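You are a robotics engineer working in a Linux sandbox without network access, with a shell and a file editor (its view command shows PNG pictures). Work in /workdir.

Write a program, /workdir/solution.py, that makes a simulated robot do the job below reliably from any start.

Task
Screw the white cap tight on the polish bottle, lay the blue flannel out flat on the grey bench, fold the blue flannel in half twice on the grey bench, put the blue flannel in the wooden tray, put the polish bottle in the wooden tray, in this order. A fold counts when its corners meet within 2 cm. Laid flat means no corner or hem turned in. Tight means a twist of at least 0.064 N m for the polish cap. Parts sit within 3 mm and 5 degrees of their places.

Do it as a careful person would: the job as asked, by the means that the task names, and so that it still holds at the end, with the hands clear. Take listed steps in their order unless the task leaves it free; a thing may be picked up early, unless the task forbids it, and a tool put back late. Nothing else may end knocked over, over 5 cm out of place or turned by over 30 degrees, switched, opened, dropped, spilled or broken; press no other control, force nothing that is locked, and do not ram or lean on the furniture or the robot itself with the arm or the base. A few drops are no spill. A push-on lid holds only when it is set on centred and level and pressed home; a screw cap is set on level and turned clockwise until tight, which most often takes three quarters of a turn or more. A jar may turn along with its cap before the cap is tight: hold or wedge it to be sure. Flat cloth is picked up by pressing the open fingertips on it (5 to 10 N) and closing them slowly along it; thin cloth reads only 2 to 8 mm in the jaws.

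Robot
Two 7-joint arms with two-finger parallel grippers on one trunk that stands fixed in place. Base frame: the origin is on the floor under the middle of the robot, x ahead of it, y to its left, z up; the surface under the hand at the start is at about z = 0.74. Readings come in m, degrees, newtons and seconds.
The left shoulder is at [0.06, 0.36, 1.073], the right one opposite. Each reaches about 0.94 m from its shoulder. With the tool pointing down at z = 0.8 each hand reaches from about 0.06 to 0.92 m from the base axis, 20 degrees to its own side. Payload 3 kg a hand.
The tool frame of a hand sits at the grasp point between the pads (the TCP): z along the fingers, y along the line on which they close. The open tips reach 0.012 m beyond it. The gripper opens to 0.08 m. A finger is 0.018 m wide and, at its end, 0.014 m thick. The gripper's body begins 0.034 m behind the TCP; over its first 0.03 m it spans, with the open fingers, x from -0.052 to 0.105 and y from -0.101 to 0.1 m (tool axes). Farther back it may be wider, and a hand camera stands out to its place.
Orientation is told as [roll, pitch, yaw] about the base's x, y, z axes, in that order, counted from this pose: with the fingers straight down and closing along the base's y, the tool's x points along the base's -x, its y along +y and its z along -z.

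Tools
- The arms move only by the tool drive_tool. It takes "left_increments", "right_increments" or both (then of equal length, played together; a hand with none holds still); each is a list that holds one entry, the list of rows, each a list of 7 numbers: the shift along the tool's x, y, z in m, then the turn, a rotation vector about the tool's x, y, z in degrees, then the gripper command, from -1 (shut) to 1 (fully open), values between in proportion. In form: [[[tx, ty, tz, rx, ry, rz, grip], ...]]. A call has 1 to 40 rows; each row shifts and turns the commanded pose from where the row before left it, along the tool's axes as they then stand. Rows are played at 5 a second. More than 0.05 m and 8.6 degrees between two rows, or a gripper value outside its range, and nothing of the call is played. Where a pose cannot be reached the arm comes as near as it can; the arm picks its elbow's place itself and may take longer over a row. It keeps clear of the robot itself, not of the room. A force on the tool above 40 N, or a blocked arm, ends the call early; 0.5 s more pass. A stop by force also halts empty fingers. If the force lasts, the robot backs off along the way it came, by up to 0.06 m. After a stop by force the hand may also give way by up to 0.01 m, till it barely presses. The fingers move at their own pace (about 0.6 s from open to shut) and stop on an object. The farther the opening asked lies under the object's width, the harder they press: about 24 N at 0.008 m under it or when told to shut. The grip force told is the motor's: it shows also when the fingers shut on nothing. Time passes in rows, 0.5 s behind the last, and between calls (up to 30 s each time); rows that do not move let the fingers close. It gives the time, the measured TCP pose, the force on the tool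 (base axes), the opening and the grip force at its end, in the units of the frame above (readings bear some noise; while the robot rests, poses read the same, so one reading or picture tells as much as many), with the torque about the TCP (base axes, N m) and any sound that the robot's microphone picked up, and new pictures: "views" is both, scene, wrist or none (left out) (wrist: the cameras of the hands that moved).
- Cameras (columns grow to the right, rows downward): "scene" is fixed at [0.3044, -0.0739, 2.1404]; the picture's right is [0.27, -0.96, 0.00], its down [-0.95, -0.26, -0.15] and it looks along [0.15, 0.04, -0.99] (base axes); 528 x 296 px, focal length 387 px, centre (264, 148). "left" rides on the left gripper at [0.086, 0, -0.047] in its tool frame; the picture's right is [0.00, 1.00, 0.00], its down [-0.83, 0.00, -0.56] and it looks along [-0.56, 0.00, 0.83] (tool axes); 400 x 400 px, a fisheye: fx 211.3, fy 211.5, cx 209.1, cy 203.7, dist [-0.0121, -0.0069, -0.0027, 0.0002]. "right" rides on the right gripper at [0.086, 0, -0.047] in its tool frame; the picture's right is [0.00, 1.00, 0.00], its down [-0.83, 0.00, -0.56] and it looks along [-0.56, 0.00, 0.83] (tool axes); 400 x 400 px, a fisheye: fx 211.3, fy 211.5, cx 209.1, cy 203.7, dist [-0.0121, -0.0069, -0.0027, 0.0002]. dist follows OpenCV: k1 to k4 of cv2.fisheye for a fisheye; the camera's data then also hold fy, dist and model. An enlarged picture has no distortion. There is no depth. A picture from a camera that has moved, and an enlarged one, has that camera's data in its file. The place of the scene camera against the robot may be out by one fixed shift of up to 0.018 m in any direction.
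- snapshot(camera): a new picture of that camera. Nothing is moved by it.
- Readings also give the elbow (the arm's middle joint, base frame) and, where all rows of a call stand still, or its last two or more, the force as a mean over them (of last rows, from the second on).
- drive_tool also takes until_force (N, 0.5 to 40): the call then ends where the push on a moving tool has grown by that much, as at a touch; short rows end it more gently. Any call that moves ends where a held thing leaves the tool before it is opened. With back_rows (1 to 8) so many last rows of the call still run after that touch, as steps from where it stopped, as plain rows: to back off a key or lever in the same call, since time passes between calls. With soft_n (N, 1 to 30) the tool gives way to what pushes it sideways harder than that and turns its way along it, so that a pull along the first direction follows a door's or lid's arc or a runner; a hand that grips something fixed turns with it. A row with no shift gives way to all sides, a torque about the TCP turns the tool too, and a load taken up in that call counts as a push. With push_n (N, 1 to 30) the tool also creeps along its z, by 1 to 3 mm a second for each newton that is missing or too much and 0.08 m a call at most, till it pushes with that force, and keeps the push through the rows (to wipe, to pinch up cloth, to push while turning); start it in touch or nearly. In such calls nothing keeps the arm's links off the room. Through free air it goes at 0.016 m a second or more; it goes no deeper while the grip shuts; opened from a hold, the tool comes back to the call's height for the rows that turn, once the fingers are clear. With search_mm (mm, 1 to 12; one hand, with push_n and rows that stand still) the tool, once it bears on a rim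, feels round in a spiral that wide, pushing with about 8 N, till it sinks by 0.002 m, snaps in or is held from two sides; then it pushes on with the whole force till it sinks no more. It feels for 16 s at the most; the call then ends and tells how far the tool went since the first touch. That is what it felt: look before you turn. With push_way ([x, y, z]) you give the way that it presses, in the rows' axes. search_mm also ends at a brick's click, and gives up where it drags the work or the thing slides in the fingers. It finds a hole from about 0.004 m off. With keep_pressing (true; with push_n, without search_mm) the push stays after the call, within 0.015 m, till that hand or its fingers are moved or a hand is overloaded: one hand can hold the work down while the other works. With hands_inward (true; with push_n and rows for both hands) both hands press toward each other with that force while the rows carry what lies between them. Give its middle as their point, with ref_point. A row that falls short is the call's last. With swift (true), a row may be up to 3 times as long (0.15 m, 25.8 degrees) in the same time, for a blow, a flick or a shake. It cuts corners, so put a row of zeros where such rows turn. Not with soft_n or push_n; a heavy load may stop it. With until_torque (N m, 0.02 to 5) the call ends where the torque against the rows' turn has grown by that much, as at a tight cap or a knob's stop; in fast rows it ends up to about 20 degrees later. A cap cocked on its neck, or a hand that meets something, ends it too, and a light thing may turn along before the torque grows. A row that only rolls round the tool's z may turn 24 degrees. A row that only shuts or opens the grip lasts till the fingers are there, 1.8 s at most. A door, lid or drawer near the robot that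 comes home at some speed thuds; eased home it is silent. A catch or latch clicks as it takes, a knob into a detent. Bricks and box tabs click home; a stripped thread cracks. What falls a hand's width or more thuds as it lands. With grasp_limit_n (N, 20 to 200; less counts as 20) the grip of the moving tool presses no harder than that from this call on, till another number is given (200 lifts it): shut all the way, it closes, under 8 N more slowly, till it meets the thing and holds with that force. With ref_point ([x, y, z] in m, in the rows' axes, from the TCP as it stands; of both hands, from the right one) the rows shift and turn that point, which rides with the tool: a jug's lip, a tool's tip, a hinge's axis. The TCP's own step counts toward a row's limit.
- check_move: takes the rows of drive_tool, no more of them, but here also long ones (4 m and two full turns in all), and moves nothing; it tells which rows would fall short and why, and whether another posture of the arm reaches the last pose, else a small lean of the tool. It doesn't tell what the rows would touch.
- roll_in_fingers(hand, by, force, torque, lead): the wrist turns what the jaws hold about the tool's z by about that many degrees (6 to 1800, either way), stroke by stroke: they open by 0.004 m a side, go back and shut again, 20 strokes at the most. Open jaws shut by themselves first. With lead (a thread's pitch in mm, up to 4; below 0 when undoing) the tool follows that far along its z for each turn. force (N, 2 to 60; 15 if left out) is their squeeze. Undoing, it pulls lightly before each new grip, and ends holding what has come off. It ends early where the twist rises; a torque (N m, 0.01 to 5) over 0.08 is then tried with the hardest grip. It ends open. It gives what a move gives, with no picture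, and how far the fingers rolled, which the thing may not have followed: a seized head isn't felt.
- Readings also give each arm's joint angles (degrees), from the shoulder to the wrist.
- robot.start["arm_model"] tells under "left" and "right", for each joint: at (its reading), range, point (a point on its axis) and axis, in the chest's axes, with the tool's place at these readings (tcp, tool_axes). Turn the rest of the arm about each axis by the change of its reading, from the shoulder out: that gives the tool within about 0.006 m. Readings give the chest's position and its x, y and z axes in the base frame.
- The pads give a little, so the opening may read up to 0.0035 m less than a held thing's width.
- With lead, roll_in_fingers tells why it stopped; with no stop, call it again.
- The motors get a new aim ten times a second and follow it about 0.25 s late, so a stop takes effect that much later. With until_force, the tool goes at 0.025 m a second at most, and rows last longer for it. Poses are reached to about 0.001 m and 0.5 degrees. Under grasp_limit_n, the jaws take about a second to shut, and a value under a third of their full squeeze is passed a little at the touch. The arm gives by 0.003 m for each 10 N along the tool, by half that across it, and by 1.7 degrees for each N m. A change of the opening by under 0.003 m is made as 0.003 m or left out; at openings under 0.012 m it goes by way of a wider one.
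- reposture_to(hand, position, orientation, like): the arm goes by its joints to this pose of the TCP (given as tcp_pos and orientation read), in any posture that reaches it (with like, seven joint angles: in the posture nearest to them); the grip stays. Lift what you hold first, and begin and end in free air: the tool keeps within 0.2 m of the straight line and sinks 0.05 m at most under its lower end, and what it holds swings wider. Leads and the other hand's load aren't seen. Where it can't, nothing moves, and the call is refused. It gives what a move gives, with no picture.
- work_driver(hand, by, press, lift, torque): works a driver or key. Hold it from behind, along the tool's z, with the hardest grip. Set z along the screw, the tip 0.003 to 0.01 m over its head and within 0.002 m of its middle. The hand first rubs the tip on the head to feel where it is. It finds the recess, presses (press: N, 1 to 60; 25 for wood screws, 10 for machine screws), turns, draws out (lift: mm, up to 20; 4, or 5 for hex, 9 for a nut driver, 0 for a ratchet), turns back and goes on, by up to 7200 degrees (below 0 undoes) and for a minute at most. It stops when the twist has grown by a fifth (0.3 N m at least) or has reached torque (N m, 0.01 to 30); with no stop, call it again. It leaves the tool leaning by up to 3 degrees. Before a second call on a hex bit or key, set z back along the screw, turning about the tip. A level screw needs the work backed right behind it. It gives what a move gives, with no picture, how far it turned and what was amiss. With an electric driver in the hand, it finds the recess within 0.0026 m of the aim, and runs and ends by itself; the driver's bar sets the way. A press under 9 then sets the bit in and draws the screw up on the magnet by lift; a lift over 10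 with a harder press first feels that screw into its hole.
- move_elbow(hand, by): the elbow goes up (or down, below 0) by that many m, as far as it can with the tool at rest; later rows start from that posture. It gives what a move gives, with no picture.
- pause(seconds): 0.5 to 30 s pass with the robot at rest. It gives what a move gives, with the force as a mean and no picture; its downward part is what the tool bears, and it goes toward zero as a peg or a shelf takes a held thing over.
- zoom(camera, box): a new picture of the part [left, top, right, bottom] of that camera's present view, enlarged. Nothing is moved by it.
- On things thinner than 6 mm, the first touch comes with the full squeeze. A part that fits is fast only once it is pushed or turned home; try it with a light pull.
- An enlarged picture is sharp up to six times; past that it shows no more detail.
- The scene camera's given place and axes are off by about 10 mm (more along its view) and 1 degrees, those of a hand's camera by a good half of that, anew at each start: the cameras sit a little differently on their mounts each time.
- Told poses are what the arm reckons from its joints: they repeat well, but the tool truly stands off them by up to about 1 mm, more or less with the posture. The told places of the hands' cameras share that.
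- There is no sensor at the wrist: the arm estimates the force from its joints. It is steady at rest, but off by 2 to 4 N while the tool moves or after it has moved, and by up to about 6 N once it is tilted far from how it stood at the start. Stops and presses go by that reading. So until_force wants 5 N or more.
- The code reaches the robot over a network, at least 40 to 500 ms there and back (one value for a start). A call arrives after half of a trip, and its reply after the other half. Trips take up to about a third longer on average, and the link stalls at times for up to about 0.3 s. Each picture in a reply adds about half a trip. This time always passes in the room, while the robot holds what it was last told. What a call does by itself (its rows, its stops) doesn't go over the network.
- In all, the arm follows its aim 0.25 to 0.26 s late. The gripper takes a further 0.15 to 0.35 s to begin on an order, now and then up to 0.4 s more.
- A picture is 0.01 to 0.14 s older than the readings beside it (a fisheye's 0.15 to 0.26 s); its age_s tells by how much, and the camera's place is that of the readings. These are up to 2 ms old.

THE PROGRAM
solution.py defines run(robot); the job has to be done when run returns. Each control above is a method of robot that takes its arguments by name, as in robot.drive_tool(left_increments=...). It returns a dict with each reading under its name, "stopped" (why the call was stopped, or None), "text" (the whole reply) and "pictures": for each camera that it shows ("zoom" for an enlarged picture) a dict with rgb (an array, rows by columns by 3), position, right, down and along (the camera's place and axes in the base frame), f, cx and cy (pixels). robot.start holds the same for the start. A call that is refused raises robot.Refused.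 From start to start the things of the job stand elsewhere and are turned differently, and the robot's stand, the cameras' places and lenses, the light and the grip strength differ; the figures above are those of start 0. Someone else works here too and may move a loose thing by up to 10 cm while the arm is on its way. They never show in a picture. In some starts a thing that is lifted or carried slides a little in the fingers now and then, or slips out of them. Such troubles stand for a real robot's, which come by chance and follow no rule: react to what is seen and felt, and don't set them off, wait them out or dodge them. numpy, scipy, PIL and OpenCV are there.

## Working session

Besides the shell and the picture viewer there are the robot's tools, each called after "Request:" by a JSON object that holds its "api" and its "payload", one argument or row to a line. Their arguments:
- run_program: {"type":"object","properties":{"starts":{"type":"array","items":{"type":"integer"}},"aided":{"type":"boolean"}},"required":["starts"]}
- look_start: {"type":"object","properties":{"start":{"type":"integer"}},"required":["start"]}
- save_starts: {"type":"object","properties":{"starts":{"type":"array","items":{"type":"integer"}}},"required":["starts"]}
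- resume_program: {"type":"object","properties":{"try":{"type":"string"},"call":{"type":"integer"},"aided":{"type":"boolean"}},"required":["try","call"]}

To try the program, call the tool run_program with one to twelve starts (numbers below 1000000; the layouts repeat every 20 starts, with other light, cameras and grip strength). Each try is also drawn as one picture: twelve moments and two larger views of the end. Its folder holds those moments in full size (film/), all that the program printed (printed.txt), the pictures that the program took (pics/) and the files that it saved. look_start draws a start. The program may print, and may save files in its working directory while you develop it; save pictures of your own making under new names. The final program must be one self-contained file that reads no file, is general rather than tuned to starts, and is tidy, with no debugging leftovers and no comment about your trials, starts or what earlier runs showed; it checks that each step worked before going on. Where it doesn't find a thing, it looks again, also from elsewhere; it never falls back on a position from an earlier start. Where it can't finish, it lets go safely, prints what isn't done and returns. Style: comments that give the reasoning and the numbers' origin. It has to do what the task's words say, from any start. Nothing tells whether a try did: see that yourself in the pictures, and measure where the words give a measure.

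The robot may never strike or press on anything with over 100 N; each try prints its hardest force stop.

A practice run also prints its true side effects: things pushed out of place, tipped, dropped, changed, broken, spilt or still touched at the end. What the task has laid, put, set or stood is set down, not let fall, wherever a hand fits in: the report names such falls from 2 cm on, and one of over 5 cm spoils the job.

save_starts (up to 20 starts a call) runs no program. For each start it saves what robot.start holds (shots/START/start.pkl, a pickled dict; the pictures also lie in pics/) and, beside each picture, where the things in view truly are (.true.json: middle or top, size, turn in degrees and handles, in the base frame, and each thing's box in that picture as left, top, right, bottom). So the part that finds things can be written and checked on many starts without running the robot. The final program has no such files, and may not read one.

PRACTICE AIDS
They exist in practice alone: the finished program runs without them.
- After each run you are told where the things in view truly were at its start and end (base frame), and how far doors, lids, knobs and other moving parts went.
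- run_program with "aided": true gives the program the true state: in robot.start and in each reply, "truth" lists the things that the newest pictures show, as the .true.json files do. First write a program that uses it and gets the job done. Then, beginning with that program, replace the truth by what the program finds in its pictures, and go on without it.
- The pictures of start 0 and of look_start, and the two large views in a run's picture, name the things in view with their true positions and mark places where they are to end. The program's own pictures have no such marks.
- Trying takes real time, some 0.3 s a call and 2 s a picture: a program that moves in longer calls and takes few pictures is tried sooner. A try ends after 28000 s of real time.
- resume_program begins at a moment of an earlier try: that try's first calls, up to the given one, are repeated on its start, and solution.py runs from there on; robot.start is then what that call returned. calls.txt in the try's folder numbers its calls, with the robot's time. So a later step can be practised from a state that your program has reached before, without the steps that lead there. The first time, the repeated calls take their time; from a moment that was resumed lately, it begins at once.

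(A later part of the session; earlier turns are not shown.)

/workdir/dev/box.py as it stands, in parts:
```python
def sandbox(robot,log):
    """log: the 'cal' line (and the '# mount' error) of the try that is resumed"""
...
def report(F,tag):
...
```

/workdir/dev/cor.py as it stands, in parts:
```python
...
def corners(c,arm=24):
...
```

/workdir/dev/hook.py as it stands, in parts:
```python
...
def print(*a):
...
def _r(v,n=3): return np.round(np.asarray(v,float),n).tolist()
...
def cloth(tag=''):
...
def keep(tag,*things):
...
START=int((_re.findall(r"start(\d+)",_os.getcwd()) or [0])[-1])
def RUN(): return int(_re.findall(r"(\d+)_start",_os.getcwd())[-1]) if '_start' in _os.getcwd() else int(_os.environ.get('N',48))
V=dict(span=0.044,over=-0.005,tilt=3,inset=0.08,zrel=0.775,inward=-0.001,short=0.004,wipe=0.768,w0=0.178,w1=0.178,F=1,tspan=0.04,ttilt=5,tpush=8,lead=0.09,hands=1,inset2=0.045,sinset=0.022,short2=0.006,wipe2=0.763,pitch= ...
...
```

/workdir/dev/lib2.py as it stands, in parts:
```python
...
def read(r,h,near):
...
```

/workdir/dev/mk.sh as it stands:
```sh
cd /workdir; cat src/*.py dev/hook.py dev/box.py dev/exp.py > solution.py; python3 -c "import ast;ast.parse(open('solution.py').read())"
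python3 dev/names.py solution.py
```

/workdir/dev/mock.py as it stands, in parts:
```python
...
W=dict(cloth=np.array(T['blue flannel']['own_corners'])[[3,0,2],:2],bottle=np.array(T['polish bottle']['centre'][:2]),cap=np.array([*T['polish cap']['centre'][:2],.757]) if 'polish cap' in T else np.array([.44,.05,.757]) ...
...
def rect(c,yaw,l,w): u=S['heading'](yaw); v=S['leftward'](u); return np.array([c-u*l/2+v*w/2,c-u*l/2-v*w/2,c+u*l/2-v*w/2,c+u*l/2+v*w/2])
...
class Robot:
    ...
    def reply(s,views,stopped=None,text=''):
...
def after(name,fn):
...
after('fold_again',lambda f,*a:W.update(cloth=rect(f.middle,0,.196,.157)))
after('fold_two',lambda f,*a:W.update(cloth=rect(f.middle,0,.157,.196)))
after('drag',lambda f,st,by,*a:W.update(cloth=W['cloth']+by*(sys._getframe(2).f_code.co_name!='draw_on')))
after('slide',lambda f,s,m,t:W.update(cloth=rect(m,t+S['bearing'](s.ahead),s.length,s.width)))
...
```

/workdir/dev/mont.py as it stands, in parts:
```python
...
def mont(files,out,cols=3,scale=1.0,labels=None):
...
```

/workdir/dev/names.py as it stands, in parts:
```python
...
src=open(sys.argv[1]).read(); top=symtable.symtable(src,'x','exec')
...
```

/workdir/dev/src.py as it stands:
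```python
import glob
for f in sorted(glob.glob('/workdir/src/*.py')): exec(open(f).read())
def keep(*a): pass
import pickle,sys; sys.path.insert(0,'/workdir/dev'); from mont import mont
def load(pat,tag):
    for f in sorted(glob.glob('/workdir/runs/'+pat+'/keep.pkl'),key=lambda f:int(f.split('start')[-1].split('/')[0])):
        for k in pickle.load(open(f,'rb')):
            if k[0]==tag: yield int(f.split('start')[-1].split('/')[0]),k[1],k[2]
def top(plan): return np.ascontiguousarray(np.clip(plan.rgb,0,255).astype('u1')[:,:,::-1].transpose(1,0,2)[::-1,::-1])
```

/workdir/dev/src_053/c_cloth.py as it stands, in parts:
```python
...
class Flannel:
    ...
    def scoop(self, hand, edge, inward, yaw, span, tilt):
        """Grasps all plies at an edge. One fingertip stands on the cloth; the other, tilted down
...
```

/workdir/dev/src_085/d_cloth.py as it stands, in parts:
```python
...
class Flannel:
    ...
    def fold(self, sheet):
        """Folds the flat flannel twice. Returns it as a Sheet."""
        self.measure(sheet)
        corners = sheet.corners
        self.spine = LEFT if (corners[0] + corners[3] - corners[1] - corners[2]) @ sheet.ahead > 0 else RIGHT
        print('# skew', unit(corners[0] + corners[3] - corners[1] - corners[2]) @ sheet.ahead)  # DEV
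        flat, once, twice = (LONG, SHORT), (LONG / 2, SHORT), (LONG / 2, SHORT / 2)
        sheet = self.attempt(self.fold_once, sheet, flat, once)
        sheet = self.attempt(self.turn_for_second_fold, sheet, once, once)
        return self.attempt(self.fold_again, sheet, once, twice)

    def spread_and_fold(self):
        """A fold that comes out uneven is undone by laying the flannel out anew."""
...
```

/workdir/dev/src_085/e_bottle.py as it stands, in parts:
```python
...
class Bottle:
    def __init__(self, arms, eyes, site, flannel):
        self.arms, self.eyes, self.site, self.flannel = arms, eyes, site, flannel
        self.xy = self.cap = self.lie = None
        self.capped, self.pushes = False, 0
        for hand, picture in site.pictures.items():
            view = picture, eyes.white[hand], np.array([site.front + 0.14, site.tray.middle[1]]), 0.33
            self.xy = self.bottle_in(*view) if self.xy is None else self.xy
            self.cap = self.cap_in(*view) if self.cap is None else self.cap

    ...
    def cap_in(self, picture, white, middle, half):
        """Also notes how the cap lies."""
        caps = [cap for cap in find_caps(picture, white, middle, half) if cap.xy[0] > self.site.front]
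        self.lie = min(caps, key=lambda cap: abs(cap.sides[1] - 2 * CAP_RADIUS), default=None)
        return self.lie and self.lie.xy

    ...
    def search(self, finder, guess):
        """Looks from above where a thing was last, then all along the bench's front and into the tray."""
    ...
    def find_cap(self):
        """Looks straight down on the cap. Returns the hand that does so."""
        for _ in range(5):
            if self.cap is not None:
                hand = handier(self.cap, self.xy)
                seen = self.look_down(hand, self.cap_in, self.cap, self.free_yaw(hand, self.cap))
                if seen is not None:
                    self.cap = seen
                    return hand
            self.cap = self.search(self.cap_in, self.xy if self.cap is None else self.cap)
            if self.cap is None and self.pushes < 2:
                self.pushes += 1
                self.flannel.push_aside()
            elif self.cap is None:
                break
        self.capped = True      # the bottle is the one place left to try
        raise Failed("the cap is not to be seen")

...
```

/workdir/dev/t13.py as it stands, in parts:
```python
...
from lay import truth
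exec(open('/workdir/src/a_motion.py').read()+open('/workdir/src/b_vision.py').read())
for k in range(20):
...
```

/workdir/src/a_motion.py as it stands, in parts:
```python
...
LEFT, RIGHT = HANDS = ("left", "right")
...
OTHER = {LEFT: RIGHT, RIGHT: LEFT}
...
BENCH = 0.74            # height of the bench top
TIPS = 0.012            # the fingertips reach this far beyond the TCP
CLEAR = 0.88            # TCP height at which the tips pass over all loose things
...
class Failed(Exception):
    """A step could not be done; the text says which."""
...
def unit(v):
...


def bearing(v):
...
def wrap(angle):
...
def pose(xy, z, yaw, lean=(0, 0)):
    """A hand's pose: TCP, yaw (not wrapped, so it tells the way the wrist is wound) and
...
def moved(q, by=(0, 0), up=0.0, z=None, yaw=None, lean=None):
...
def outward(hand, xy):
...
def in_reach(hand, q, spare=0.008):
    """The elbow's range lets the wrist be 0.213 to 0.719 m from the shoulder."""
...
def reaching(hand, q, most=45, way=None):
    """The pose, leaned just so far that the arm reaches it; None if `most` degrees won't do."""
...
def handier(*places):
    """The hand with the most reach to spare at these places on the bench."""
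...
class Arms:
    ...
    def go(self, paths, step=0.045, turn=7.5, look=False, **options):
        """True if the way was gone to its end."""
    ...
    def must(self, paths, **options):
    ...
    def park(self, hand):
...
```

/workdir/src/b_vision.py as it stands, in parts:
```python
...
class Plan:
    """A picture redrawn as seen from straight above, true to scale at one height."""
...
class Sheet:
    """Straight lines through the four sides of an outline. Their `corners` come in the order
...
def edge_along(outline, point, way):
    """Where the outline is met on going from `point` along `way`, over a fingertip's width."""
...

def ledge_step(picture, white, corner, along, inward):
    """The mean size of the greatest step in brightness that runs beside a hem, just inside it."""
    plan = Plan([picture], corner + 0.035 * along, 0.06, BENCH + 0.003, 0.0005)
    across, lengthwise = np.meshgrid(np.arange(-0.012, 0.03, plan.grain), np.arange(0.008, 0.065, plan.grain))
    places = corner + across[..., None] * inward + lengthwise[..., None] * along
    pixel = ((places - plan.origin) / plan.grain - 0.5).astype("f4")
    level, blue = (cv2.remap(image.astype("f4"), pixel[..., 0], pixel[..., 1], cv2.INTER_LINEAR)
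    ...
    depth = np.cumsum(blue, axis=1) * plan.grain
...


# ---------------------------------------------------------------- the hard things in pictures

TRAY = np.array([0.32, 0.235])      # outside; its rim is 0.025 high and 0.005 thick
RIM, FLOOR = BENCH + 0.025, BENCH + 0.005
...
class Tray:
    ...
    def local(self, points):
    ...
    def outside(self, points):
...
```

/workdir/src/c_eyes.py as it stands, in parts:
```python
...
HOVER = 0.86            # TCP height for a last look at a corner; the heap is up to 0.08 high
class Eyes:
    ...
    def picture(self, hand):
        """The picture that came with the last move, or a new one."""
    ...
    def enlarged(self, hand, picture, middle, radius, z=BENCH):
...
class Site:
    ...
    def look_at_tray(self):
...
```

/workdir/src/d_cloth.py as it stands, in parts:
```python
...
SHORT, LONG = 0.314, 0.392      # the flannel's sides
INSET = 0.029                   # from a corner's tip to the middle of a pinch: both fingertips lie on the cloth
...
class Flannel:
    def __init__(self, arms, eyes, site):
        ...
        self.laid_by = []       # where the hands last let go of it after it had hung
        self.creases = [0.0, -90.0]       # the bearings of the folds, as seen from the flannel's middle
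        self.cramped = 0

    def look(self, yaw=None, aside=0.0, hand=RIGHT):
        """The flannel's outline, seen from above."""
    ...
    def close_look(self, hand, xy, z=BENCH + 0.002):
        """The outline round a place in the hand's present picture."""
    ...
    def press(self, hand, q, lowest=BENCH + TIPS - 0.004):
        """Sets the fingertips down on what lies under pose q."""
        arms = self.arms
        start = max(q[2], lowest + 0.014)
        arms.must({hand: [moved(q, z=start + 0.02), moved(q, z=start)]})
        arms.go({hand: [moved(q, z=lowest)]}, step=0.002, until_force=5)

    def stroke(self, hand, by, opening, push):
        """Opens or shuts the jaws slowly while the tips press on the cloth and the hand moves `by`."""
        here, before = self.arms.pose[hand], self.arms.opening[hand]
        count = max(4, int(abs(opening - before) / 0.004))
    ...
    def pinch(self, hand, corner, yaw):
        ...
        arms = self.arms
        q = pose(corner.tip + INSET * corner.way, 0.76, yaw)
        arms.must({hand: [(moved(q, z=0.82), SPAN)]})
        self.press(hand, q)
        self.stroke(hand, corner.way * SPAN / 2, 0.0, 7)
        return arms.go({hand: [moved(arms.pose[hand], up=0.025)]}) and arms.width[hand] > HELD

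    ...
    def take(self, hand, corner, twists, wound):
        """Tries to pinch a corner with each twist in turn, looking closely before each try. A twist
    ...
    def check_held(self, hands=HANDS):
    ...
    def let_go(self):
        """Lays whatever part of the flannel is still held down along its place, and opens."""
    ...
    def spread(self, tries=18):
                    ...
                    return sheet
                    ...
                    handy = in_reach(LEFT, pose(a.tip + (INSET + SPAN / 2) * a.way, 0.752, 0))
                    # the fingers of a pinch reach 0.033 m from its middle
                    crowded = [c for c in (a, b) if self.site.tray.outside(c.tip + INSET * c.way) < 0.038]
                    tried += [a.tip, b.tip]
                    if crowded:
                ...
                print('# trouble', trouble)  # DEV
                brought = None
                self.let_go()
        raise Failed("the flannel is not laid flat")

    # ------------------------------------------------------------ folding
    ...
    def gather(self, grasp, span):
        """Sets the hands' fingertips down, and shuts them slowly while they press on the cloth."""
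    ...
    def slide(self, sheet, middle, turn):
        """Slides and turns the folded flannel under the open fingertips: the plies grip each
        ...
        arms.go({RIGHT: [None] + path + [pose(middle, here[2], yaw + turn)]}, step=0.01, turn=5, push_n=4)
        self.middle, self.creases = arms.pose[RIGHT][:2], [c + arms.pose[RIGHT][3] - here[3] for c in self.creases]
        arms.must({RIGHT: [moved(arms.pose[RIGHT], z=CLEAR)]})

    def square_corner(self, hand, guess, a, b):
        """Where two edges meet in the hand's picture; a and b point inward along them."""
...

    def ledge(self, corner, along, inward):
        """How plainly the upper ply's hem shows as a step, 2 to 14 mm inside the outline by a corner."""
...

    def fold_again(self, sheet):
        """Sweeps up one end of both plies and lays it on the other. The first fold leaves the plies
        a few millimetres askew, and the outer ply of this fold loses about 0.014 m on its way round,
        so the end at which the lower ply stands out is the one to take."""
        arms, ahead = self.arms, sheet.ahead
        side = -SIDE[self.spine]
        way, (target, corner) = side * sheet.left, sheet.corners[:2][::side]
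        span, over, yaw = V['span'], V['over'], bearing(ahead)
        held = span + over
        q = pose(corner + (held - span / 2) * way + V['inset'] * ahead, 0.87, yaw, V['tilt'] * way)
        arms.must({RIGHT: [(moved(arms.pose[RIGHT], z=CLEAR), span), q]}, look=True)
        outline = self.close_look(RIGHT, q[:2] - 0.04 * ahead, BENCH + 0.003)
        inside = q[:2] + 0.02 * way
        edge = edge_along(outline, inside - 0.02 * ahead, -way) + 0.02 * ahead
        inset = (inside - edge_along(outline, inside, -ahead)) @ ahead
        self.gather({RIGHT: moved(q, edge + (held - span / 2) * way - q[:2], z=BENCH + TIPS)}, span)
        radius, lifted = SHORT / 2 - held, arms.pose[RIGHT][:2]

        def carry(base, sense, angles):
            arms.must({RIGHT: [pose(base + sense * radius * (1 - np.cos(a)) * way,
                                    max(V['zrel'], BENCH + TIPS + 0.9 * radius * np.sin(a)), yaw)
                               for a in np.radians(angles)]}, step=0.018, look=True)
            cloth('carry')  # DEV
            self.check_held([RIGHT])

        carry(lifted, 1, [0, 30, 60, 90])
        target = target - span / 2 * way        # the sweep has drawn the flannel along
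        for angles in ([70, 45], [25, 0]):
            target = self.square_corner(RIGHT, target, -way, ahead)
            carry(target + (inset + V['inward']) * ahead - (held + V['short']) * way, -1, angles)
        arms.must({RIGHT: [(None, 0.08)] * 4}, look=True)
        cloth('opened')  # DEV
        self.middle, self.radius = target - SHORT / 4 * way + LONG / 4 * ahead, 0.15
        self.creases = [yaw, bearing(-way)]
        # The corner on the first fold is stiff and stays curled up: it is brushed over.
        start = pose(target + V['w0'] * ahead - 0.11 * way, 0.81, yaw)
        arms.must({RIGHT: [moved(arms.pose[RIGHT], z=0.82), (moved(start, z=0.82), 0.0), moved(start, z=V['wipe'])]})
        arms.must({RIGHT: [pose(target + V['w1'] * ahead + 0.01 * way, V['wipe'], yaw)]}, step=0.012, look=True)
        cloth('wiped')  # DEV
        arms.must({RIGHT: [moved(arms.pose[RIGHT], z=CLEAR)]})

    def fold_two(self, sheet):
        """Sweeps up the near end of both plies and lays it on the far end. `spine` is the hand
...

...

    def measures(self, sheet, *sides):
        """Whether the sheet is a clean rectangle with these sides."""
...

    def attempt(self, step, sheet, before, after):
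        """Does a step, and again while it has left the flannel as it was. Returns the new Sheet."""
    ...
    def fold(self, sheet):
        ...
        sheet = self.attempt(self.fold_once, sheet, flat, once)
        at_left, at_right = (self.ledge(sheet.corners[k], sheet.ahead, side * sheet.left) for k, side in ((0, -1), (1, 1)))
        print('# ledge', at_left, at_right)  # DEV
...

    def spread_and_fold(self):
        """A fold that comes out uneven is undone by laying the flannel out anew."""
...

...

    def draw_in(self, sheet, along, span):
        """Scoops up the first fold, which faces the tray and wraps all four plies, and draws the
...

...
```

View /workdir/dev/m.png

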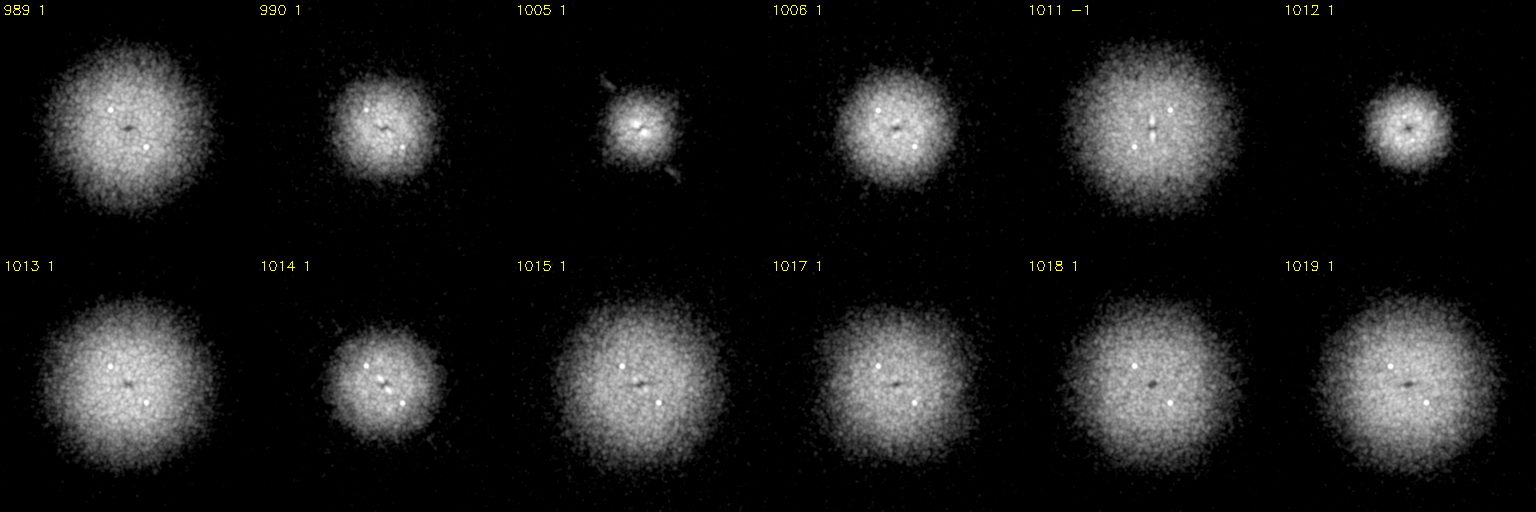

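```bash
cd /workdir; cp -r src dev/src_087; python3 - <<'E'
import re
p='/workdir/src/b_vision.py'; s=open(p).read()
a=s.index('def ledge_step'); b=s.index('# ---------------------------------------------------------------- the hard things')
s=s[:a]+'''def twill(plan, way):
    """How plainly ribs show that cross `way` and stand 0.01 m apart, as those of the weave do."""
    level = np.log(plan.rgb.sum(2).clip(0) + 8)
    away = plan.xy - plan.xy.mean((0, 1))
    weight = np.exp(-(away ** 2).sum(2) / 0.04 ** 2) * plan.seen
    return abs(np.sum((level - cv2.GaussianBlur(level, (0, 0), 6)) * weight * np.exp(2j * np.pi * away @ way / 0.01)))


'''+s[b:]
open(p,'w').write(s)

p='/workdir/src/e_bottle.py'; s=open(p).read()
s=s.replace('''        self.capped, self.pushes = False, 0
''','''        self.capped, self.pushes = False, 0
        self.mistaken = []      # spots that looked like the cap from afar, but not from close by
''')
s=s.replace('''if cap.xy[0] > self.site.front]
''','''if cap.xy[0] > self.site.front
                and all(np.linalg.norm(cap.xy - xy) > 0.02 for xy in self.mistaken)]
''')
s=s.replace('''        for _ in range(5):
            if self.cap is not None:''','''        self.mistaken = []
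        for _ in range(7):
            if self.cap is not None:''')
s=s.replace('''                    return hand
            self.cap = self.search(''','''                    return hand
                self.mistaken.append(self.cap)
            self.cap = self.search(''')
s=s.replace('''                self.pushes += 1
''','''                self.pushes, self.mistaken = self.pushes + 1, []
''')
open(p,'w').write(s)

p='/workdir/src/d_cloth.py'; s=open(p).read()
def cut(a,b):
    global s
    i=s.index(a); j=s.index(b,i); s=s[:i]+s[j:]
def rep(a,b):
    global s
    assert s.count(a)==1,(a,s.count(a)); s=s.replace(a,b)
cut('    def ledge(','    def fold_again')
cut('    def fold_two','    def measures')
rep('''        self.creases = [0.0, -90.0]       # the bearings of the folds, as seen from the flannel's middle
        self.cramped = 0
''','''        self.spine = 0.0        # the bearing of the first fold, as seen from the flannel's middle
''')
rep('''        self.middle, self.creases = arms.pose[RIGHT][:2], [c + arms.pose[RIGHT][3] - here[3] for c in self.creases]
''','''        self.middle, self.spine = arms.pose[RIGHT][:2], self.spine + arms.pose[RIGHT][3] - here[3]
''')
rep('''        q = pose(corner.tip + INSET * corner.way, 0.76, yaw)
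''','''        q = pose(corner.tip + INSET * corner.way, 0.76, yaw)
        # the fingers reach 0.033 m from the pinch's middle, and must clear the tray's rim
        q = moved(q, -np.clip(0.038 - self.site.tray.outside(q[:2]), 0, 0.025) * self.site.tray.across)
''')
rep('''        start = max(q[2], lowest + 0.014)
''','''        by_tray = self.site.tray.outside(q[:2]) < 0.05
        start = max(q[2], lowest + 0.014, (RIM + TIPS + 0.008) * by_tray)
''')
rep('''        arms.go({hand: [moved(q, z=lowest)]}, step=0.002, until_force=5)

    def stroke''','''        arms.go({hand: [moved(q, z=lowest)]}, step=0.002, until_force=5)
        if by_tray and arms.pose[hand][2] > RIM + TIPS - 0.002:
            raise Failed("a finger has come down on the tray's rim")

    def stroke''')
rep('''                    # the fingers of a pinch reach 0.033 m from its middle
                    crowded = [c for c in (a, b) if self.site.tray.outside(c.tip + INSET * c.way) < 0.038]
''','''                    crowded = [c for c in (a, b) if self.site.tray.outside(c.tip + INSET * c.way) < 0.022]
''')
rep('''                brought = None
                self.let_go()
''','''                brought = None
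                self.let_go()
                self.site.look_at_tray()
''')
i=s.index('    def fold_again'); j=s.index('    def measures')
s=s[:i]+'''    def fold_again(self, sheet):
        """Sweeps up one end of both plies and lays it on the other. The first fold leaves the plies
        a few millimetres askew, to the side that the twill tells, and the outer ply of this fold loses
        about 0.014 m on its way round. So the end at which the lower ply stands out is the one to take."""
        arms, ahead = self.arms, sheet.ahead
        weave = Plan([self.eyes.enlarged(RIGHT, self.picture, sheet.middle, 0.07)], sheet.middle, 0.07)
        usual, mirrored = (twill(weave, unit(ahead + side * sheet.left)) for side in (1, -1))
        print('# twill', usual, mirrored)  # DEV
        side = -1 if mirrored > 3 * usual else 1
        way, (target, corner) = side * sheet.left, sheet.corners[:2][::side]
        span, yaw = 0.044, bearing(ahead)
        held = span - 0.005
        q = pose(corner + (held - span / 2) * way + 0.08 * ahead, 0.87, yaw, 3 * way)
        arms.must({RIGHT: [(moved(arms.pose[RIGHT], z=CLEAR), span), q]}, look=True)
        outline = self.close_look(RIGHT, q[:2] - 0.04 * ahead, BENCH + 0.003)
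        inside = q[:2] + 0.02 * way
        edge = edge_along(outline, inside - 0.02 * ahead, -way) + 0.02 * ahead
        inset = (inside - edge_along(outline, inside, -ahead)) @ ahead
        self.gather({RIGHT: moved(q, edge + (held - span / 2) * way - q[:2], z=BENCH + TIPS)}, span)
        radius, lifted = SHORT / 2 - held, arms.pose[RIGHT][:2]

        def carry(base, sense, angles):
            arms.must({RIGHT: [pose(base + sense * radius * (1 - np.cos(a)) * way,
                                    max(0.775, BENCH + TIPS + 0.9 * radius * np.sin(a)), yaw)
                               for a in np.radians(angles)]}, step=0.018, look=True)
            cloth('carry')  # DEV
            self.check_held([RIGHT])

        carry(lifted, 1, [0, 30, 60, 90])
        target = target - span / 2 * way        # the sweep has drawn the flannel along
        for angles in ([70, 45], [25, 0]):
            target = self.square_corner(RIGHT, target, -way, ahead)
            carry(target + (inset - 0.001) * ahead - (held + 0.004) * way, -1, angles)
        arms.must({RIGHT: [(None, 0.08)] * 4})
        cloth('opened')  # DEV
        self.middle, self.radius, self.spine = target - SHORT / 4 * way + LONG / 4 * ahead, 0.15, yaw
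        # The corner on the first fold is stiff and stays curled up: it is brushed over.
        start = pose(target + 0.178 * ahead - 0.11 * way, 0.768, yaw)
        arms.must({RIGHT: [moved(arms.pose[RIGHT], z=0.82), moved(start, z=0.82), (None, 0.0), start]})
        arms.must({RIGHT: [moved(start, 0.12 * way)]}, step=0.012)
        cloth('wiped')  # DEV
        self.uncurl(target, -way, ahead)

    def uncurl(self, corner, along_hem, along_side):
        """The sweep leaves the upper corners curled up. Half a pinch on them, made and undone,
        bends them the other way."""
        arms = self.arms
        yaw = bearing(outward(RIGHT, corner)) + 45
        yaw += wrap(2 * (bearing(along_side) - yaw)) / 2
        q = pose(corner + 0.028 * along_hem + 0.014 * along_side, HOVER, yaw)
        arms.must({RIGHT: [(moved(arms.pose[RIGHT], z=HOVER), 0.03), q]}, look=True, turn=8.4)
        q = moved(q, self.square_corner(RIGHT, corner, along_hem, along_side) - corner, z=0.775)
        # close to the shoulder the hand leans across the jaws' line, so that both fingertips bear
        leaned = reaching(RIGHT, moved(q, z=BENCH + TIPS), 22, -along_side)
        self.press(RIGHT, q if leaned is None else moved(q, lean=leaned[4:]))
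        for opening in (0.016, 0.034):
            self.stroke(RIGHT, np.zeros(2), opening, 5)
        arms.must({RIGHT: [moved(arms.pose[RIGHT], z=HOVER)]})
        cloth('bent')  # DEV

'''+s[j:]
i=s.index('        at_left, at_right = '); j=s.index('    def spread_and_fold')
s=s[:i]+'''        return self.attempt(self.fold_again, sheet, once, twice)

'''+s[j:]
i=s.index('    def draw_in')
s=s[:i]+'''    def scoop(self, hand, edge, out, yaw):
        """Sweeps up the edge of all four plies; `out` points away from the flannel."""
        arms, span = self.arms, V['tspan']

        def at(opening, z):
            rise = V['d1'] + (V['d0'] - V['d1']) * opening / span
            tilt = min(V['most'], np.degrees(np.arcsin(rise / (opening + 0.014))))
            return pose(edge + (V['gap'] - span / 2 - V['move'] * (span - opening)) * out, z, yaw, -tilt * out)

        arms.must({hand: [(moved(arms.pose[hand], z=max(arms.pose[hand][2], 0.93)), span), at(span, 0.93), at(span, 0.82)]},
                  turn=8.4, look=True)
        edge = edge_along(self.close_look(hand, edge, BENCH + 0.005), edge - 0.04 * out, out)
        self.press(hand, at(span, 0.77))
        for last in V['stages']:
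            for _ in range(3):
                z = arms.pose[hand][2]
                openings = np.linspace(arms.width[hand], last, 2 + int((arms.width[hand] - last) / 0.004))
                done = arms.go({hand: [None] * 2 + [(at(w, z), w) for w in openings] + [None] * 2}, push_n=V['tpush'])
                print('# z', arms.pose[hand][2], arms.width[hand], arms.reply[hand + '_ft_torque']); cloth('stage')  # DEV
                if V['film']: keep('film', self.eyes.enlarged(hand, self.eyes.picture(hand), arms.pose[hand][:2], 0.04))  # DEV
                if done:
                    break
        arms.must({hand: [moved(arms.pose[hand], up=0.02, lean=(0, 0))]})
        cloth('scoop')  # DEV
        return span - V['gap']

    def draw_in(self, sheet, along):
        """Scoops up the side of the first fold, which faces the tray, and draws the flannel over the rim by it."""
        arms, tray = self.arms, self.site.tray
        left = sheet.left
        edge = edge_along(sheet.outline, sheet.middle, left)
        # past the middle, so that the trailing corners do not stay on the rim
        end = pose(tray.at(along, V['lead'] - V['tspan'] + V['gap']), 0.776, bearing(tray.along))
        hand = RIGHT if in_reach(RIGHT, pose(edge, BENCH + TIPS, 0)) and reaching(RIGHT, end, 15) is not None else LEFT
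        arms.park(OTHER[hand])
        self.scoop(hand, edge, left, bearing(sheet.ahead))
        if arms.width[hand] < 0.004:        # four plies read over 0.007
            arms.must({hand: [moved(arms.pose[hand], up=-0.015)] + [(None, V['tspan'])] * 3})
            raise Failed("not all plies are in the jaws")
        # the hand stays high till the trailing edge is over the rim
        arms.must({hand: [moved(arms.pose[hand], 0.02 * left, z=0.82), moved(end, -0.015 * tray.across, z=0.82),
                          moved(end, -0.006 * tray.across, z=0.805), end]}, step=0.012)
        cloth('down')  # DEV
        arms.must({hand: [(None, 0.02)] * 3 + [moved(end, z=CLEAR)]}, step=0.015)
        self.middle = tray.at(along, 0)

    def into_tray(self, sheet):
        """Lays the folded flannel across the tray's near end. Returns its outline there."""
        site = self.site
        site.look_at_tray()
        along = SHORT / 4 + 0.025 - TRAY[0] / 2
        for _ in range(4):
            tray = site.tray
            try:
                if tray.outside(sheet.outline).min() > -0.015:
                    beside = tray.at(along, -TRAY[1] / 2 - 0.05 - LONG / 4)
                    self.spine += wrap(4 * (bearing(sheet.ahead) - self.spine)) / 4
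                    turn = wrap(bearing(tray.across) - self.spine)
                    if abs(turn) > 5 or np.linalg.norm(sheet.middle - beside) > 0.015:
                        self.slide(sheet, beside, turn)
                        sheet = Sheet(self.look())
                cloth('slid')  # DEV
                self.draw_in(sheet, along)
            except Failed as trouble:
                print('# trouble', trouble)  # DEV
                self.let_go()
            site.look_at_tray()
            sheet = Sheet(self.look(hand=handier(self.middle)))
            cloth('tray')  # DEV
            print('# outside', site.tray.outside(sheet.outline).max(), _r([sheet.length, sheet.width, sheet.dent]), _r(sheet.gaps))  # DEV
            if site.tray.outside(sheet.outline).max() < 0:
                return sheet.outline
        raise Failed("the flannel does not lie in the tray")
'''
open(p,'w').write(s)
p='/workdir/dev/hook.py'; s=open(p).read()
s=re.sub(r'V=dict\(.*\)',"V=dict(tspan=0.05,gap=0.005,d0=0.005,d1=0.004,most=9,move=0.5,tpush=15,lead=0.106,stages=[0],film=0)",s); open(p,'w').write(s)
p='/workdir/dev/mock.py'; s=open(p).read()
s=s.replace("after('fold_two',lambda f,*a:W.update(cloth=rect(f.middle,0,.157,.196)))\n",""); open(p,'w').write(s)
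E
cat >> dev/box.py <<'E'
L1027=([-3.8,0.7,8.4,-0.9,1.5,0.3],[-6.1,-0.7,9.6,-5.7,-2.8,2.5],[0.0046,-0.0122],[-0.0238,-0.0033],0.309,(0.715,0.011),10.72)
L1023=([-6.0,-2.9,5.4,-7.2,0.3,6.6],[6.0,0.7,-0.8,1.4,14.8,4.5],[0.0049,-0.021],[0.0127,-0.0127],0.409,(0.71,0.105),3.56)
E
cat > dev/exp088.py <<'E'
VAR={88:dict(tspan=0.048,d0=0.0054,d1=0.0012,most=5,move=0,tpush=8,stages=[0.048,0.04,0.03,0.02,0.01,0],film=1),
}
def run(robot):
    arms,eyes,site,F=sandbox(robot,globals().get('L%d'%START,L1027)); n=RUN()
    tray=site.tray; along=SHORT/4+0.025-TRAY[0]/2
    F.middle,F.radius=tray.at(along,-TRAY[1]/2-0.05-LONG/4),0.15
    V.update(VAR.get(n,VAR[88])); print('# variant',VAR.get(n))
    try:
        sheet=report(F,'slid')
        F.draw_in(sheet,along)
        sheet=report(F,'tray'); print('# outside',tray.outside(sheet.outline).max(),_r(tray.local(sheet.corners)))
    except Failed as e: print('FAILED',e)
E
cp dev/exp_full.py dev/exp.py; sh dev/mk.sh; python3 dev/mock.py 7 FAILED Not '# trouble' '# twill'; cp dev/exp088.py dev/exp.py; sh dev/mk.sh; BOX=3 N=88 python3 dev/mock.py 7 FAILED Not '# trouble' '# outside'
python3 - <<'E'
exec(open('/workdir/dev/src.py').read())
rows=pickle.load(open('/tmp/face.pkl','rb'))
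for n,face,d,(rgb,origin,outline),_ in rows[14:24]:
    s=Sheet(outline); p=Plan([],s.middle,0.07); px=((p.xy-origin)/.001-.5).astype('f4'); p.rgb=cv2.remap(rgb,px[...,0],px[...,1],cv2.INTER_CUBIC).astype('f4'); p.seen[:]=True
    print(n,face,[round(twill(p,unit(s.ahead+k*s.left)),1) for k in (1,-1)])
E
```

```text
7 t=409
# twill 0.007084891167269479 0.003352588552301487
7 t=5
FAILED the flannel is not to be seen
076_start988 1.0 [np.float64(23.2), np.float64(3.6)]
076_start989 1.0 [np.float64(21.7), np.float64(3.9)]
076_start990 1.0 [np.float64(10.8), np.float64(2.4)]
080_start1005 1.0 [np.float64(1.0), np.float64(0.9)]
080_start1006 1.0 [np.float64(20.2), np.float64(3.2)]
080_start1011 -1.0 [np.float64(1.9), np.float64(16.7)]
080_start1012 1.0 [np.float64(0.4), np.float64(2.2)]
080_start1013 1.0 [np.float64(21.2), np.float64(4.4)]
080_start1014 1.0 [np.float64(16.2), np.float64(4.2)]
080_start1015 1.0 [np.float64(20.2), np.float64(2.5)]
```

```bash
cd /workdir; python3 - <<'E'
p='/workdir/src/b_vision.py'; s=open(p).read()
s=s.replace('''    return abs(np.sum((level - cv2.GaussianBlur(level, (0, 0), 6)) * weight * np.exp(2j * np.pi * away @ way / 0.01)))
''','''    ribs = (level - cv2.GaussianBlur(level, (0, 0), 6)) * np.exp(2j * np.pi * away @ way / 0.01)
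    return abs(np.sum(ribs * weight)) / (weight.sum() + 1)
''')
open(p,'w').write(s)
p='/workdir/src/d_cloth.py'; s=open(p).read()
s=s.replace("side = -1 if mirrored > 3 * usual else 1","side = -1 if mirrored > usual + 0.0012 else 1       # the ribs give about 0.004, grain up to 0.0008")
open(p,'w').write(s)
E
sh dev/mk.sh
```

```text
(no output)
```

Request:
{"api": "resume_program", "payload": {
  "try": "087_start1027",
  "call": 171,
  "aided": true
}}

```text
start 1027: the program ran to its end; ended at 434 s after 28 calls; force stops 0; side effects: care flannel is still touched; picture: runs/088_start1027/film.png
truly, at the start (base frame, m): polish bottle middle [0.481, -0.01, 0.792], turned -101.0 degrees; polish cap middle [0.36, 0.113, 0.748], turned 0.0 degrees; blue flannel middle [0.601, -0.403, 0.761], its own corners [[0.482, -0.393, 0.741], [0.585, -0.449, 0.741], [0.736, -0.438, 0.741], [0.574, -0.265, 0.741]], 28% lying open; grey bench top [0.745, 0.118, 0.74], turned -90.0 degrees; care tray top [0.717, 0.012, 0.745], turned -79.0 degrees; wooden tray middle [0.717, 0.012, 0.752], turned -79.0 degrees; black power plug middle [0.513, 0.188, 0.745], turned -170.0 degrees; white power plug middle [0.463, 0.181, 0.745], turned -168.0 degrees; black power lead middle [0.513, 0.34, 0.742]; white power lead middle [0.463, 0.29, 0.742]; orange patch plug middle [0.413, 0.222, 0.746], turned -160.0 degrees; wiring chart middle [0.884, 0.485, 0.948], turned -90.0 degrees; pedalboard middle [0.656, 0.485, 0.78], turned -90.0 degrees; orange patch lead middle [0.413, 0.325, 0.743]
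truly, at the end (base frame, m): polish bottle middle [0.426, 0.065, 0.792], turned -49.0 degrees; polish cap middle [0.426, 0.065, 0.84], turned -147.0 degrees; blue flannel middle [0.706, -0.285, 0.744], its own corners [[0.653, -0.393, 0.743], [0.654, -0.39, 0.756], [0.645, -0.375, 0.752], [0.656, -0.388, 0.741]], 25% lying open; grey bench top [0.745, 0.118, 0.74], turned -90.0 degrees; care tray top [0.717, 0.012, 0.745], turned -79.0 degrees; wooden tray middle [0.717, 0.012, 0.752], turned -79.0 degrees; orange patch plug middle [0.413, 0.542, 0.746], turned -160.0 degrees; black power lead middle [0.463, 0.63, 0.742]; blue patch lead middle [0.363, 0.485, 0.743]; white power plug middle [0.513, 0.571, 0.745], turned -168.0 degrees; white power lead middle [0.513, 0.68, 0.742]; black power plug middle [0.463, 0.478, 0.745], turned -170.0 degrees; black power plug middle [0.513, 0.492, 0.745], turned -170.0 degrees; orange patch plug middle [0.413, 0.428, 0.746], turned -160.0 degrees; white power plug middle [0.463, 0.399, 0.745], turned -167.0 degrees; pedalboard middle [0.656, 0.485, 0.78], turned -90.0 degrees
```

```bash
cd /workdir; cut -c1-170 runs/088*/log.txt | grep -v "^S"; python3 dev/st.py '088*' '.*' 'variant|trouble|outside'
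```

```text
# variant {'tspan': 0.048, 'd0': 0.0054, 'd1': 0.0012, 'most': 5, 'move': 0, 'tpush': 8, 'stages': [0.048, 0.04, 0.03, 0.02, 0.01, 0], 'film': 1}
1 survey:714 t400+1.7(3) r[0.683, -0.261, 1.115][0, 0, -180] w79.4 F[1, 0, 0] q[-6, 14, 17, 95, -4, 72, -169]  
# sheet [0.16, 0.199, 0.001] [0.003, 0.003, 0.003, 0.001] [[0.613, -0.176], [0.643, -0.371], [0.805, -0.35], [0.767, -0.152]]
3 scoop:1328 t407+6.9(8) r[0.696, -0.183, 0.82][-5, 0, 8] w47.5 F[0, 0, 0] q[21, 39, -5, 101, -3, 41, 11]  
4 press:795 t408+1.2(2) r[0.696, -0.184, 0.77][-5, 0, 8] w47.5 F[0, 1, 1] q[20, 45, -5, 99, -3, 37, 12]  
5 press:796 t411+2.6(5) r[0.696, -0.183, 0.755][-5, 0, 8] w47.5 F[2, 0, 1] q[20, 47, -4, 98, -3, 36, 11] stopped in row 10 (right hand): the force on the tool changed by 
6 scoop:1336 t412+1.8(6) r[0.696, -0.183, 0.755][-5, 0, 8] w47.8 F[-1, 2, 8] q[20, 47, -4, 98, -3, 36, 11]  
# z 0.7552 0.0478 [0.42, 0.31, 0.12]
9 scoop:1336 t416+3.0(8) r[0.696, -0.183, 0.755][-5, 0, 8] w38.3 F[-2, 3, 8] q[20, 47, -4, 98, -3, 36, 12]  
# z 0.755 0.0383 [0.26, 0.31, 0.09]
12 scoop:1336 t419+3.2(9) r[0.696, -0.184, 0.755][-5, 0, 8] w29.7 F[-1, 4, 8] q[20, 47, -4, 98, -3, 36, 12]  
# z 0.755 0.0297 [0.03, 0.49, 0.06]
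15 scoop:1336 t422+2.8(7) r[0.696, -0.186, 0.755][-6, 0, 8] w19.2 F[2, 3, 7] q[21, 47, -5, 98, -4, 36, 12]  
# z 0.7547 0.0192 [-0.1, 0.17, 0.0]
18 scoop:1336 t425+3.1(10) r[0.697, -0.184, 0.756][-5, 0, 8] w9.7 F[2, 0, 0] q[20, 47, -4, 98, -3, 36, 12] stopped in row 8 (right hand): the held thing left the tool; th
# z 0.7559 0.0097 [-0.17, 0.17, -0.08]
21 scoop:1336 t427+2.2(6) r[0.698, -0.183, 0.755][-5, 0, 8] w9.7 F[3, 1, 8] q[20, 47, -4, 98, -3, 36, 12]  
# z 0.7549 0.0097 [-0.19, 0.13, -0.15]
24 scoop:1336 t430+3.6(12) r[0.695, -0.184, 0.755][-5, 0, 8] w2.2 F[2, 0, 8] q[20, 47, -4, 98, -3, 36, 11]  
# z 0.7551 0.0022 [-0.05, 0.06, -0.28]
27 scoop:1341 t432+1.4(4) r[0.694, -0.185, 0.771][0, 0, 8] w2.2 F[1, 0, 1] q[16, 44, 0, 100, 0, 36, 7]  
28 draw_in:1356 t434+2.3(9) r[0.694, -0.185, 0.756][0, 0, 8] w48.1 F[0, 1, 3] q[16, 46, 0, 99, 0, 35, 7]  
FAILED not all plies are in the jaws
== 088_start1027
  # variant {'tspan': 0.048, 'd0': 0.0054, 'd1': 0.0012, 'most': 5, 'move': 0, 'tpush': 8, 'stages': [0.048, 0.04, 0.03, 0.02, 0.01, 0], 'film': 1}
 slid    0.26 top18 z3,11,15,1 (-3,-5) (-4,-3) (0,-3) at (650,-366) MAX 14 w79.4
 stage   0.26 top18 z3,11,15,1 (-3,-5) (-4,-3) (0,-3) at (650,-366) MAX 14
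 stage   0.26 top18 z3,11,15,1 (-3,-5) (-4,-3) (0,-3) at (650,-366) MAX 14
 stage   0.26 top18 z3,11,15,1 (-3,-5) (-4,-3) (0,-3) at (650,-366) MAX 14
 stage   0.26 top18 z3,11,15,1 (-3,-5) (-4,-3) (0,-2) at (650,-366) MAX 14
 stage   0.25 top20 z3,15,14,1 (-3,-5) (-3,-2) (-7,9) at (651,-368) MAX 18
 stage   0.25 top20 z3,15,14,1 (-3,-5) (-3,-2) (-7,10) at (651,-368) MAX 19
 stage   0.24 top29 z3,17,13,1 (-3,-4) (-2,-1) (-9,15) at (653,-372) MAX 22
 scoop   0.25 top34 z3,17,13,1 (-3,-5) (-2,-2) (-9,16) at (653,-371) MAX 24 w2.2
  FAILED not all plies are in the jaws
```

```bash
cd /workdir; cat > dev/film.py <<'E'
exec(open('/workdir/dev/src.py').read())
ims=[];L=[]
for pat in sys.argv[1].split(','):
  for s,(p,),T in load(pat,'film'):
    im=cv2.resize(np.clip(p['rgb'][:,:,::-1]*1.4,0,255).astype('u1'),(400,400),interpolation=cv2.INTER_AREA); ims.append(im); L.append(pat)
mont(ims,'/workdir/dev/m.png',4,1,L)
E
python3 dev/film.py '088*'
```

```text
(no output)
```

View /workdir/dev/m.png

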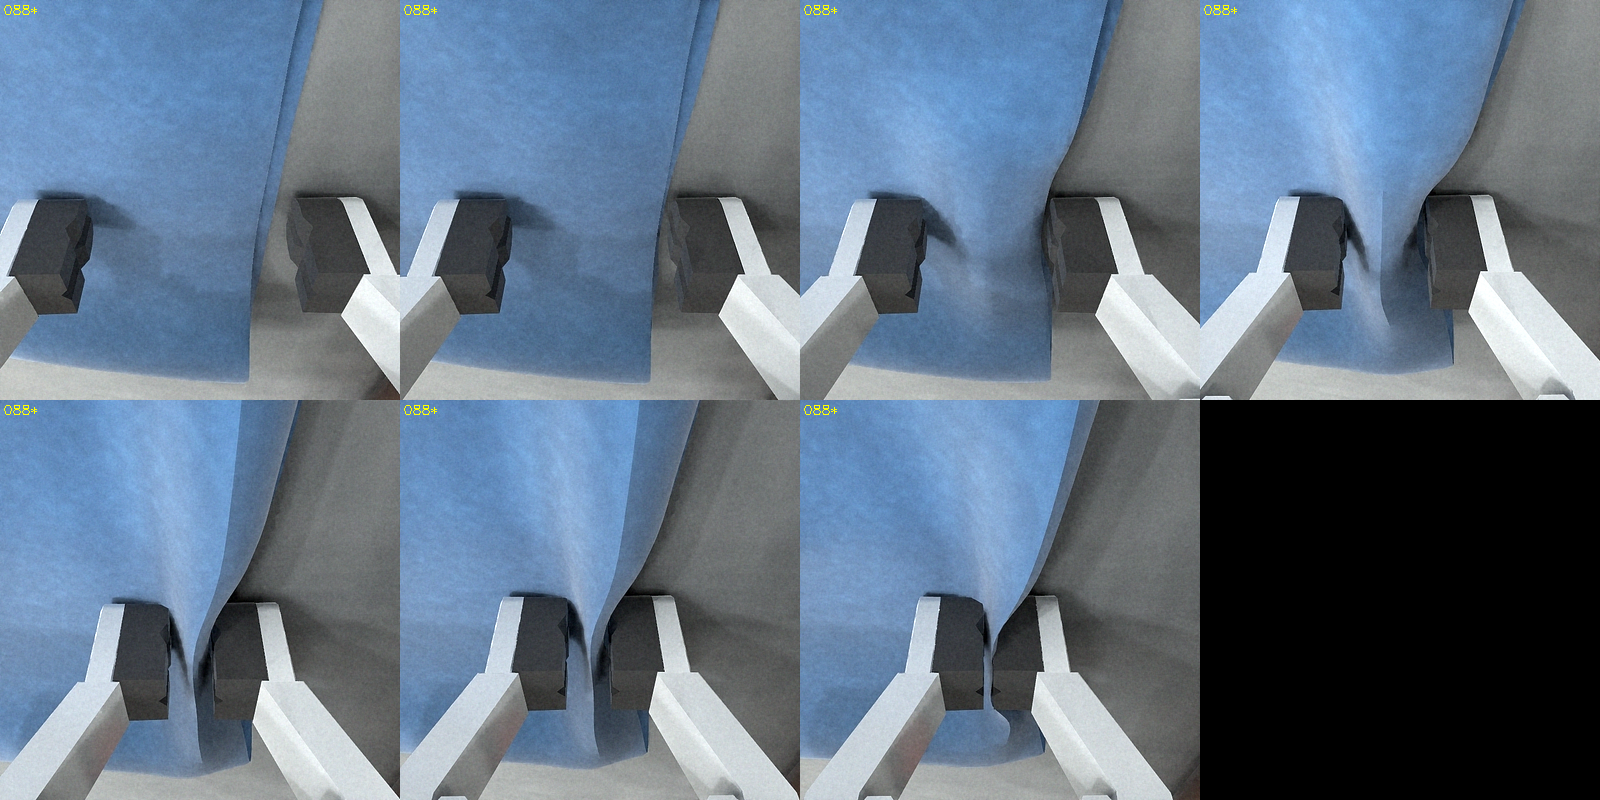

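```bash
cd /workdir; python3 - <<'E'
p='/workdir/dev/exp088.py'; s=open(p).read()
s=s.replace("film=1),\n}","""film=1),
89:dict(tspan=0.06,d0=0.0028,d1=0.002,most=5,move=0.5,tpush=15,stages=[0.045,0.03,0.015,0],film=1),
90:dict(tspan=0.06,d0=0.0028,d1=0.002,most=5,move=0,tpush=15,stages=[0],film=1),
}""")
open(p,'w').write(s)
E
cp dev/exp088.py dev/exp.py; sh dev/mk.sh
```

```text
(no output)
```

Request:
{"api": "resume_program", "payload": {
  "try": "087_start1027",
  "call": 171,
  "aided": true
}}

```text
start 1027: the program ran to its end; ended at 440 s after 25 calls; force stops 0; side effects: none; picture: runs/089_start1027/film.png
truly, at the start (base frame, m): polish bottle middle [0.481, -0.01, 0.792], turned -101.0 degrees; polish cap middle [0.36, 0.113, 0.748], turned 0.0 degrees; blue flannel middle [0.601, -0.403, 0.761], its own corners [[0.482, -0.393, 0.741], [0.585, -0.449, 0.741], [0.736, -0.438, 0.741], [0.574, -0.265, 0.741]], 28% lying open; grey bench top [0.745, 0.118, 0.74], turned -90.0 degrees; care tray top [0.717, 0.012, 0.745], turned -79.0 degrees; wooden tray middle [0.717, 0.012, 0.752], turned -79.0 degrees; black power plug middle [0.513, 0.188, 0.745], turned -170.0 degrees; white power plug middle [0.463, 0.181, 0.745], turned -168.0 degrees; black power lead middle [0.513, 0.34, 0.742]; white power lead middle [0.463, 0.29, 0.742]; orange patch plug middle [0.413, 0.222, 0.746], turned -160.0 degrees; wiring chart middle [0.884, 0.485, 0.948], turned -90.0 degrees; pedalboard middle [0.656, 0.485, 0.78], turned -90.0 degrees; orange patch lead middle [0.413, 0.325, 0.743]
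truly, at the end (base frame, m): polish bottle middle [0.426, 0.065, 0.792], turned -49.0 degrees; polish cap middle [0.426, 0.065, 0.84], turned -147.0 degrees; blue flannel middle [0.657, -0.001, 0.75], its own corners [[0.594, -0.099, 0.747], [0.595, -0.1, 0.756], [0.598, -0.1, 0.761], [0.608, -0.112, 0.746]], 26% lying open; grey bench top [0.745, 0.118, 0.74], turned -90.0 degrees; care tray top [0.717, 0.012, 0.745], turned -79.0 degrees; blue patch plug middle [0.363, 0.665, 0.746], turned -162.0 degrees; orange patch lead middle [0.413, 0.645, 0.743]; orange patch plug middle [0.413, 0.542, 0.746], turned -160.0 degrees; black power lead middle [0.463, 0.63, 0.742]; orange patch plug middle [0.413, 0.748, 0.746], turned -160.0 degrees; blue patch lead middle [0.363, 0.485, 0.743]; white power plug middle [0.513, 0.571, 0.745], turned -168.0 degrees; white power lead middle [0.513, 0.68, 0.742]; black power plug middle [0.463, 0.478, 0.745], turned -170.0 degrees; black power plug middle [0.463, 0.782, 0.745], turned -170.0 degrees; black power plug middle [0.513, 0.492, 0.745], turned -170.0 degrees
```

Request:
{"api": "resume_program", "payload": {
  "try": "087_start1027",
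  "call": 171,
  "aided": true
}}

```text
start 1027: the program ran to its end; ended at 429 s after 13 calls; force stops 0; side effects: none; picture: runs/090_start1027/film.png
truly, at the start (base frame, m): polish bottle middle [0.481, -0.01, 0.792], turned -101.0 degrees; polish cap middle [0.36, 0.113, 0.748], turned 0.0 degrees; blue flannel middle [0.601, -0.403, 0.761], its own corners [[0.482, -0.393, 0.741], [0.585, -0.449, 0.741], [0.736, -0.438, 0.741], [0.574, -0.265, 0.741]], 28% lying open; grey bench top [0.745, 0.118, 0.74], turned -90.0 degrees; care tray top [0.717, 0.012, 0.745], turned -79.0 degrees; wooden tray middle [0.717, 0.012, 0.752], turned -79.0 degrees; black power plug middle [0.513, 0.188, 0.745], turned -170.0 degrees; white power plug middle [0.463, 0.181, 0.745], turned -168.0 degrees; black power lead middle [0.513, 0.34, 0.742]; white power lead middle [0.463, 0.29, 0.742]; orange patch plug middle [0.413, 0.222, 0.746], turned -160.0 degrees; wiring chart middle [0.884, 0.485, 0.948], turned -90.0 degrees; pedalboard middle [0.656, 0.485, 0.78], turned -90.0 degrees; orange patch lead middle [0.413, 0.325, 0.743]
truly, at the end (base frame, m): polish bottle middle [0.426, 0.065, 0.792], turned -49.0 degrees; polish cap middle [0.426, 0.065, 0.84], turned -147.0 degrees; blue flannel middle [0.665, -0.003, 0.751], its own corners [[0.618, -0.115, 0.748], [0.619, -0.11, 0.759], [0.612, -0.103, 0.761], [0.622, -0.113, 0.746]], 25% lying open; grey bench top [0.745, 0.118, 0.74], turned -90.0 degrees; care tray top [0.717, 0.012, 0.745], turned -79.0 degrees; blue patch plug middle [0.363, 0.665, 0.746], turned -162.0 degrees; orange patch lead middle [0.413, 0.645, 0.743]; orange patch plug middle [0.413, 0.542, 0.746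], turned -160.0 degrees; black power lead middle [0.463, 0.63, 0.742]; orange patch plug middle [0.413, 0.748, 0.746], turned -160.0 degrees; blue patch lead middle [0.363, 0.485, 0.743]; white power plug middle [0.513, 0.571, 0.745], turned -168.0 degrees; white power lead middle [0.513, 0.68, 0.742]; black power plug middle [0.463, 0.478, 0.745], turned -170.0 degrees; black power plug middle [0.463, 0.782, 0.745], turned -170.0 degrees; black power plug middle [0.513, 0.492, 0.745], turned -170.0 degrees
```

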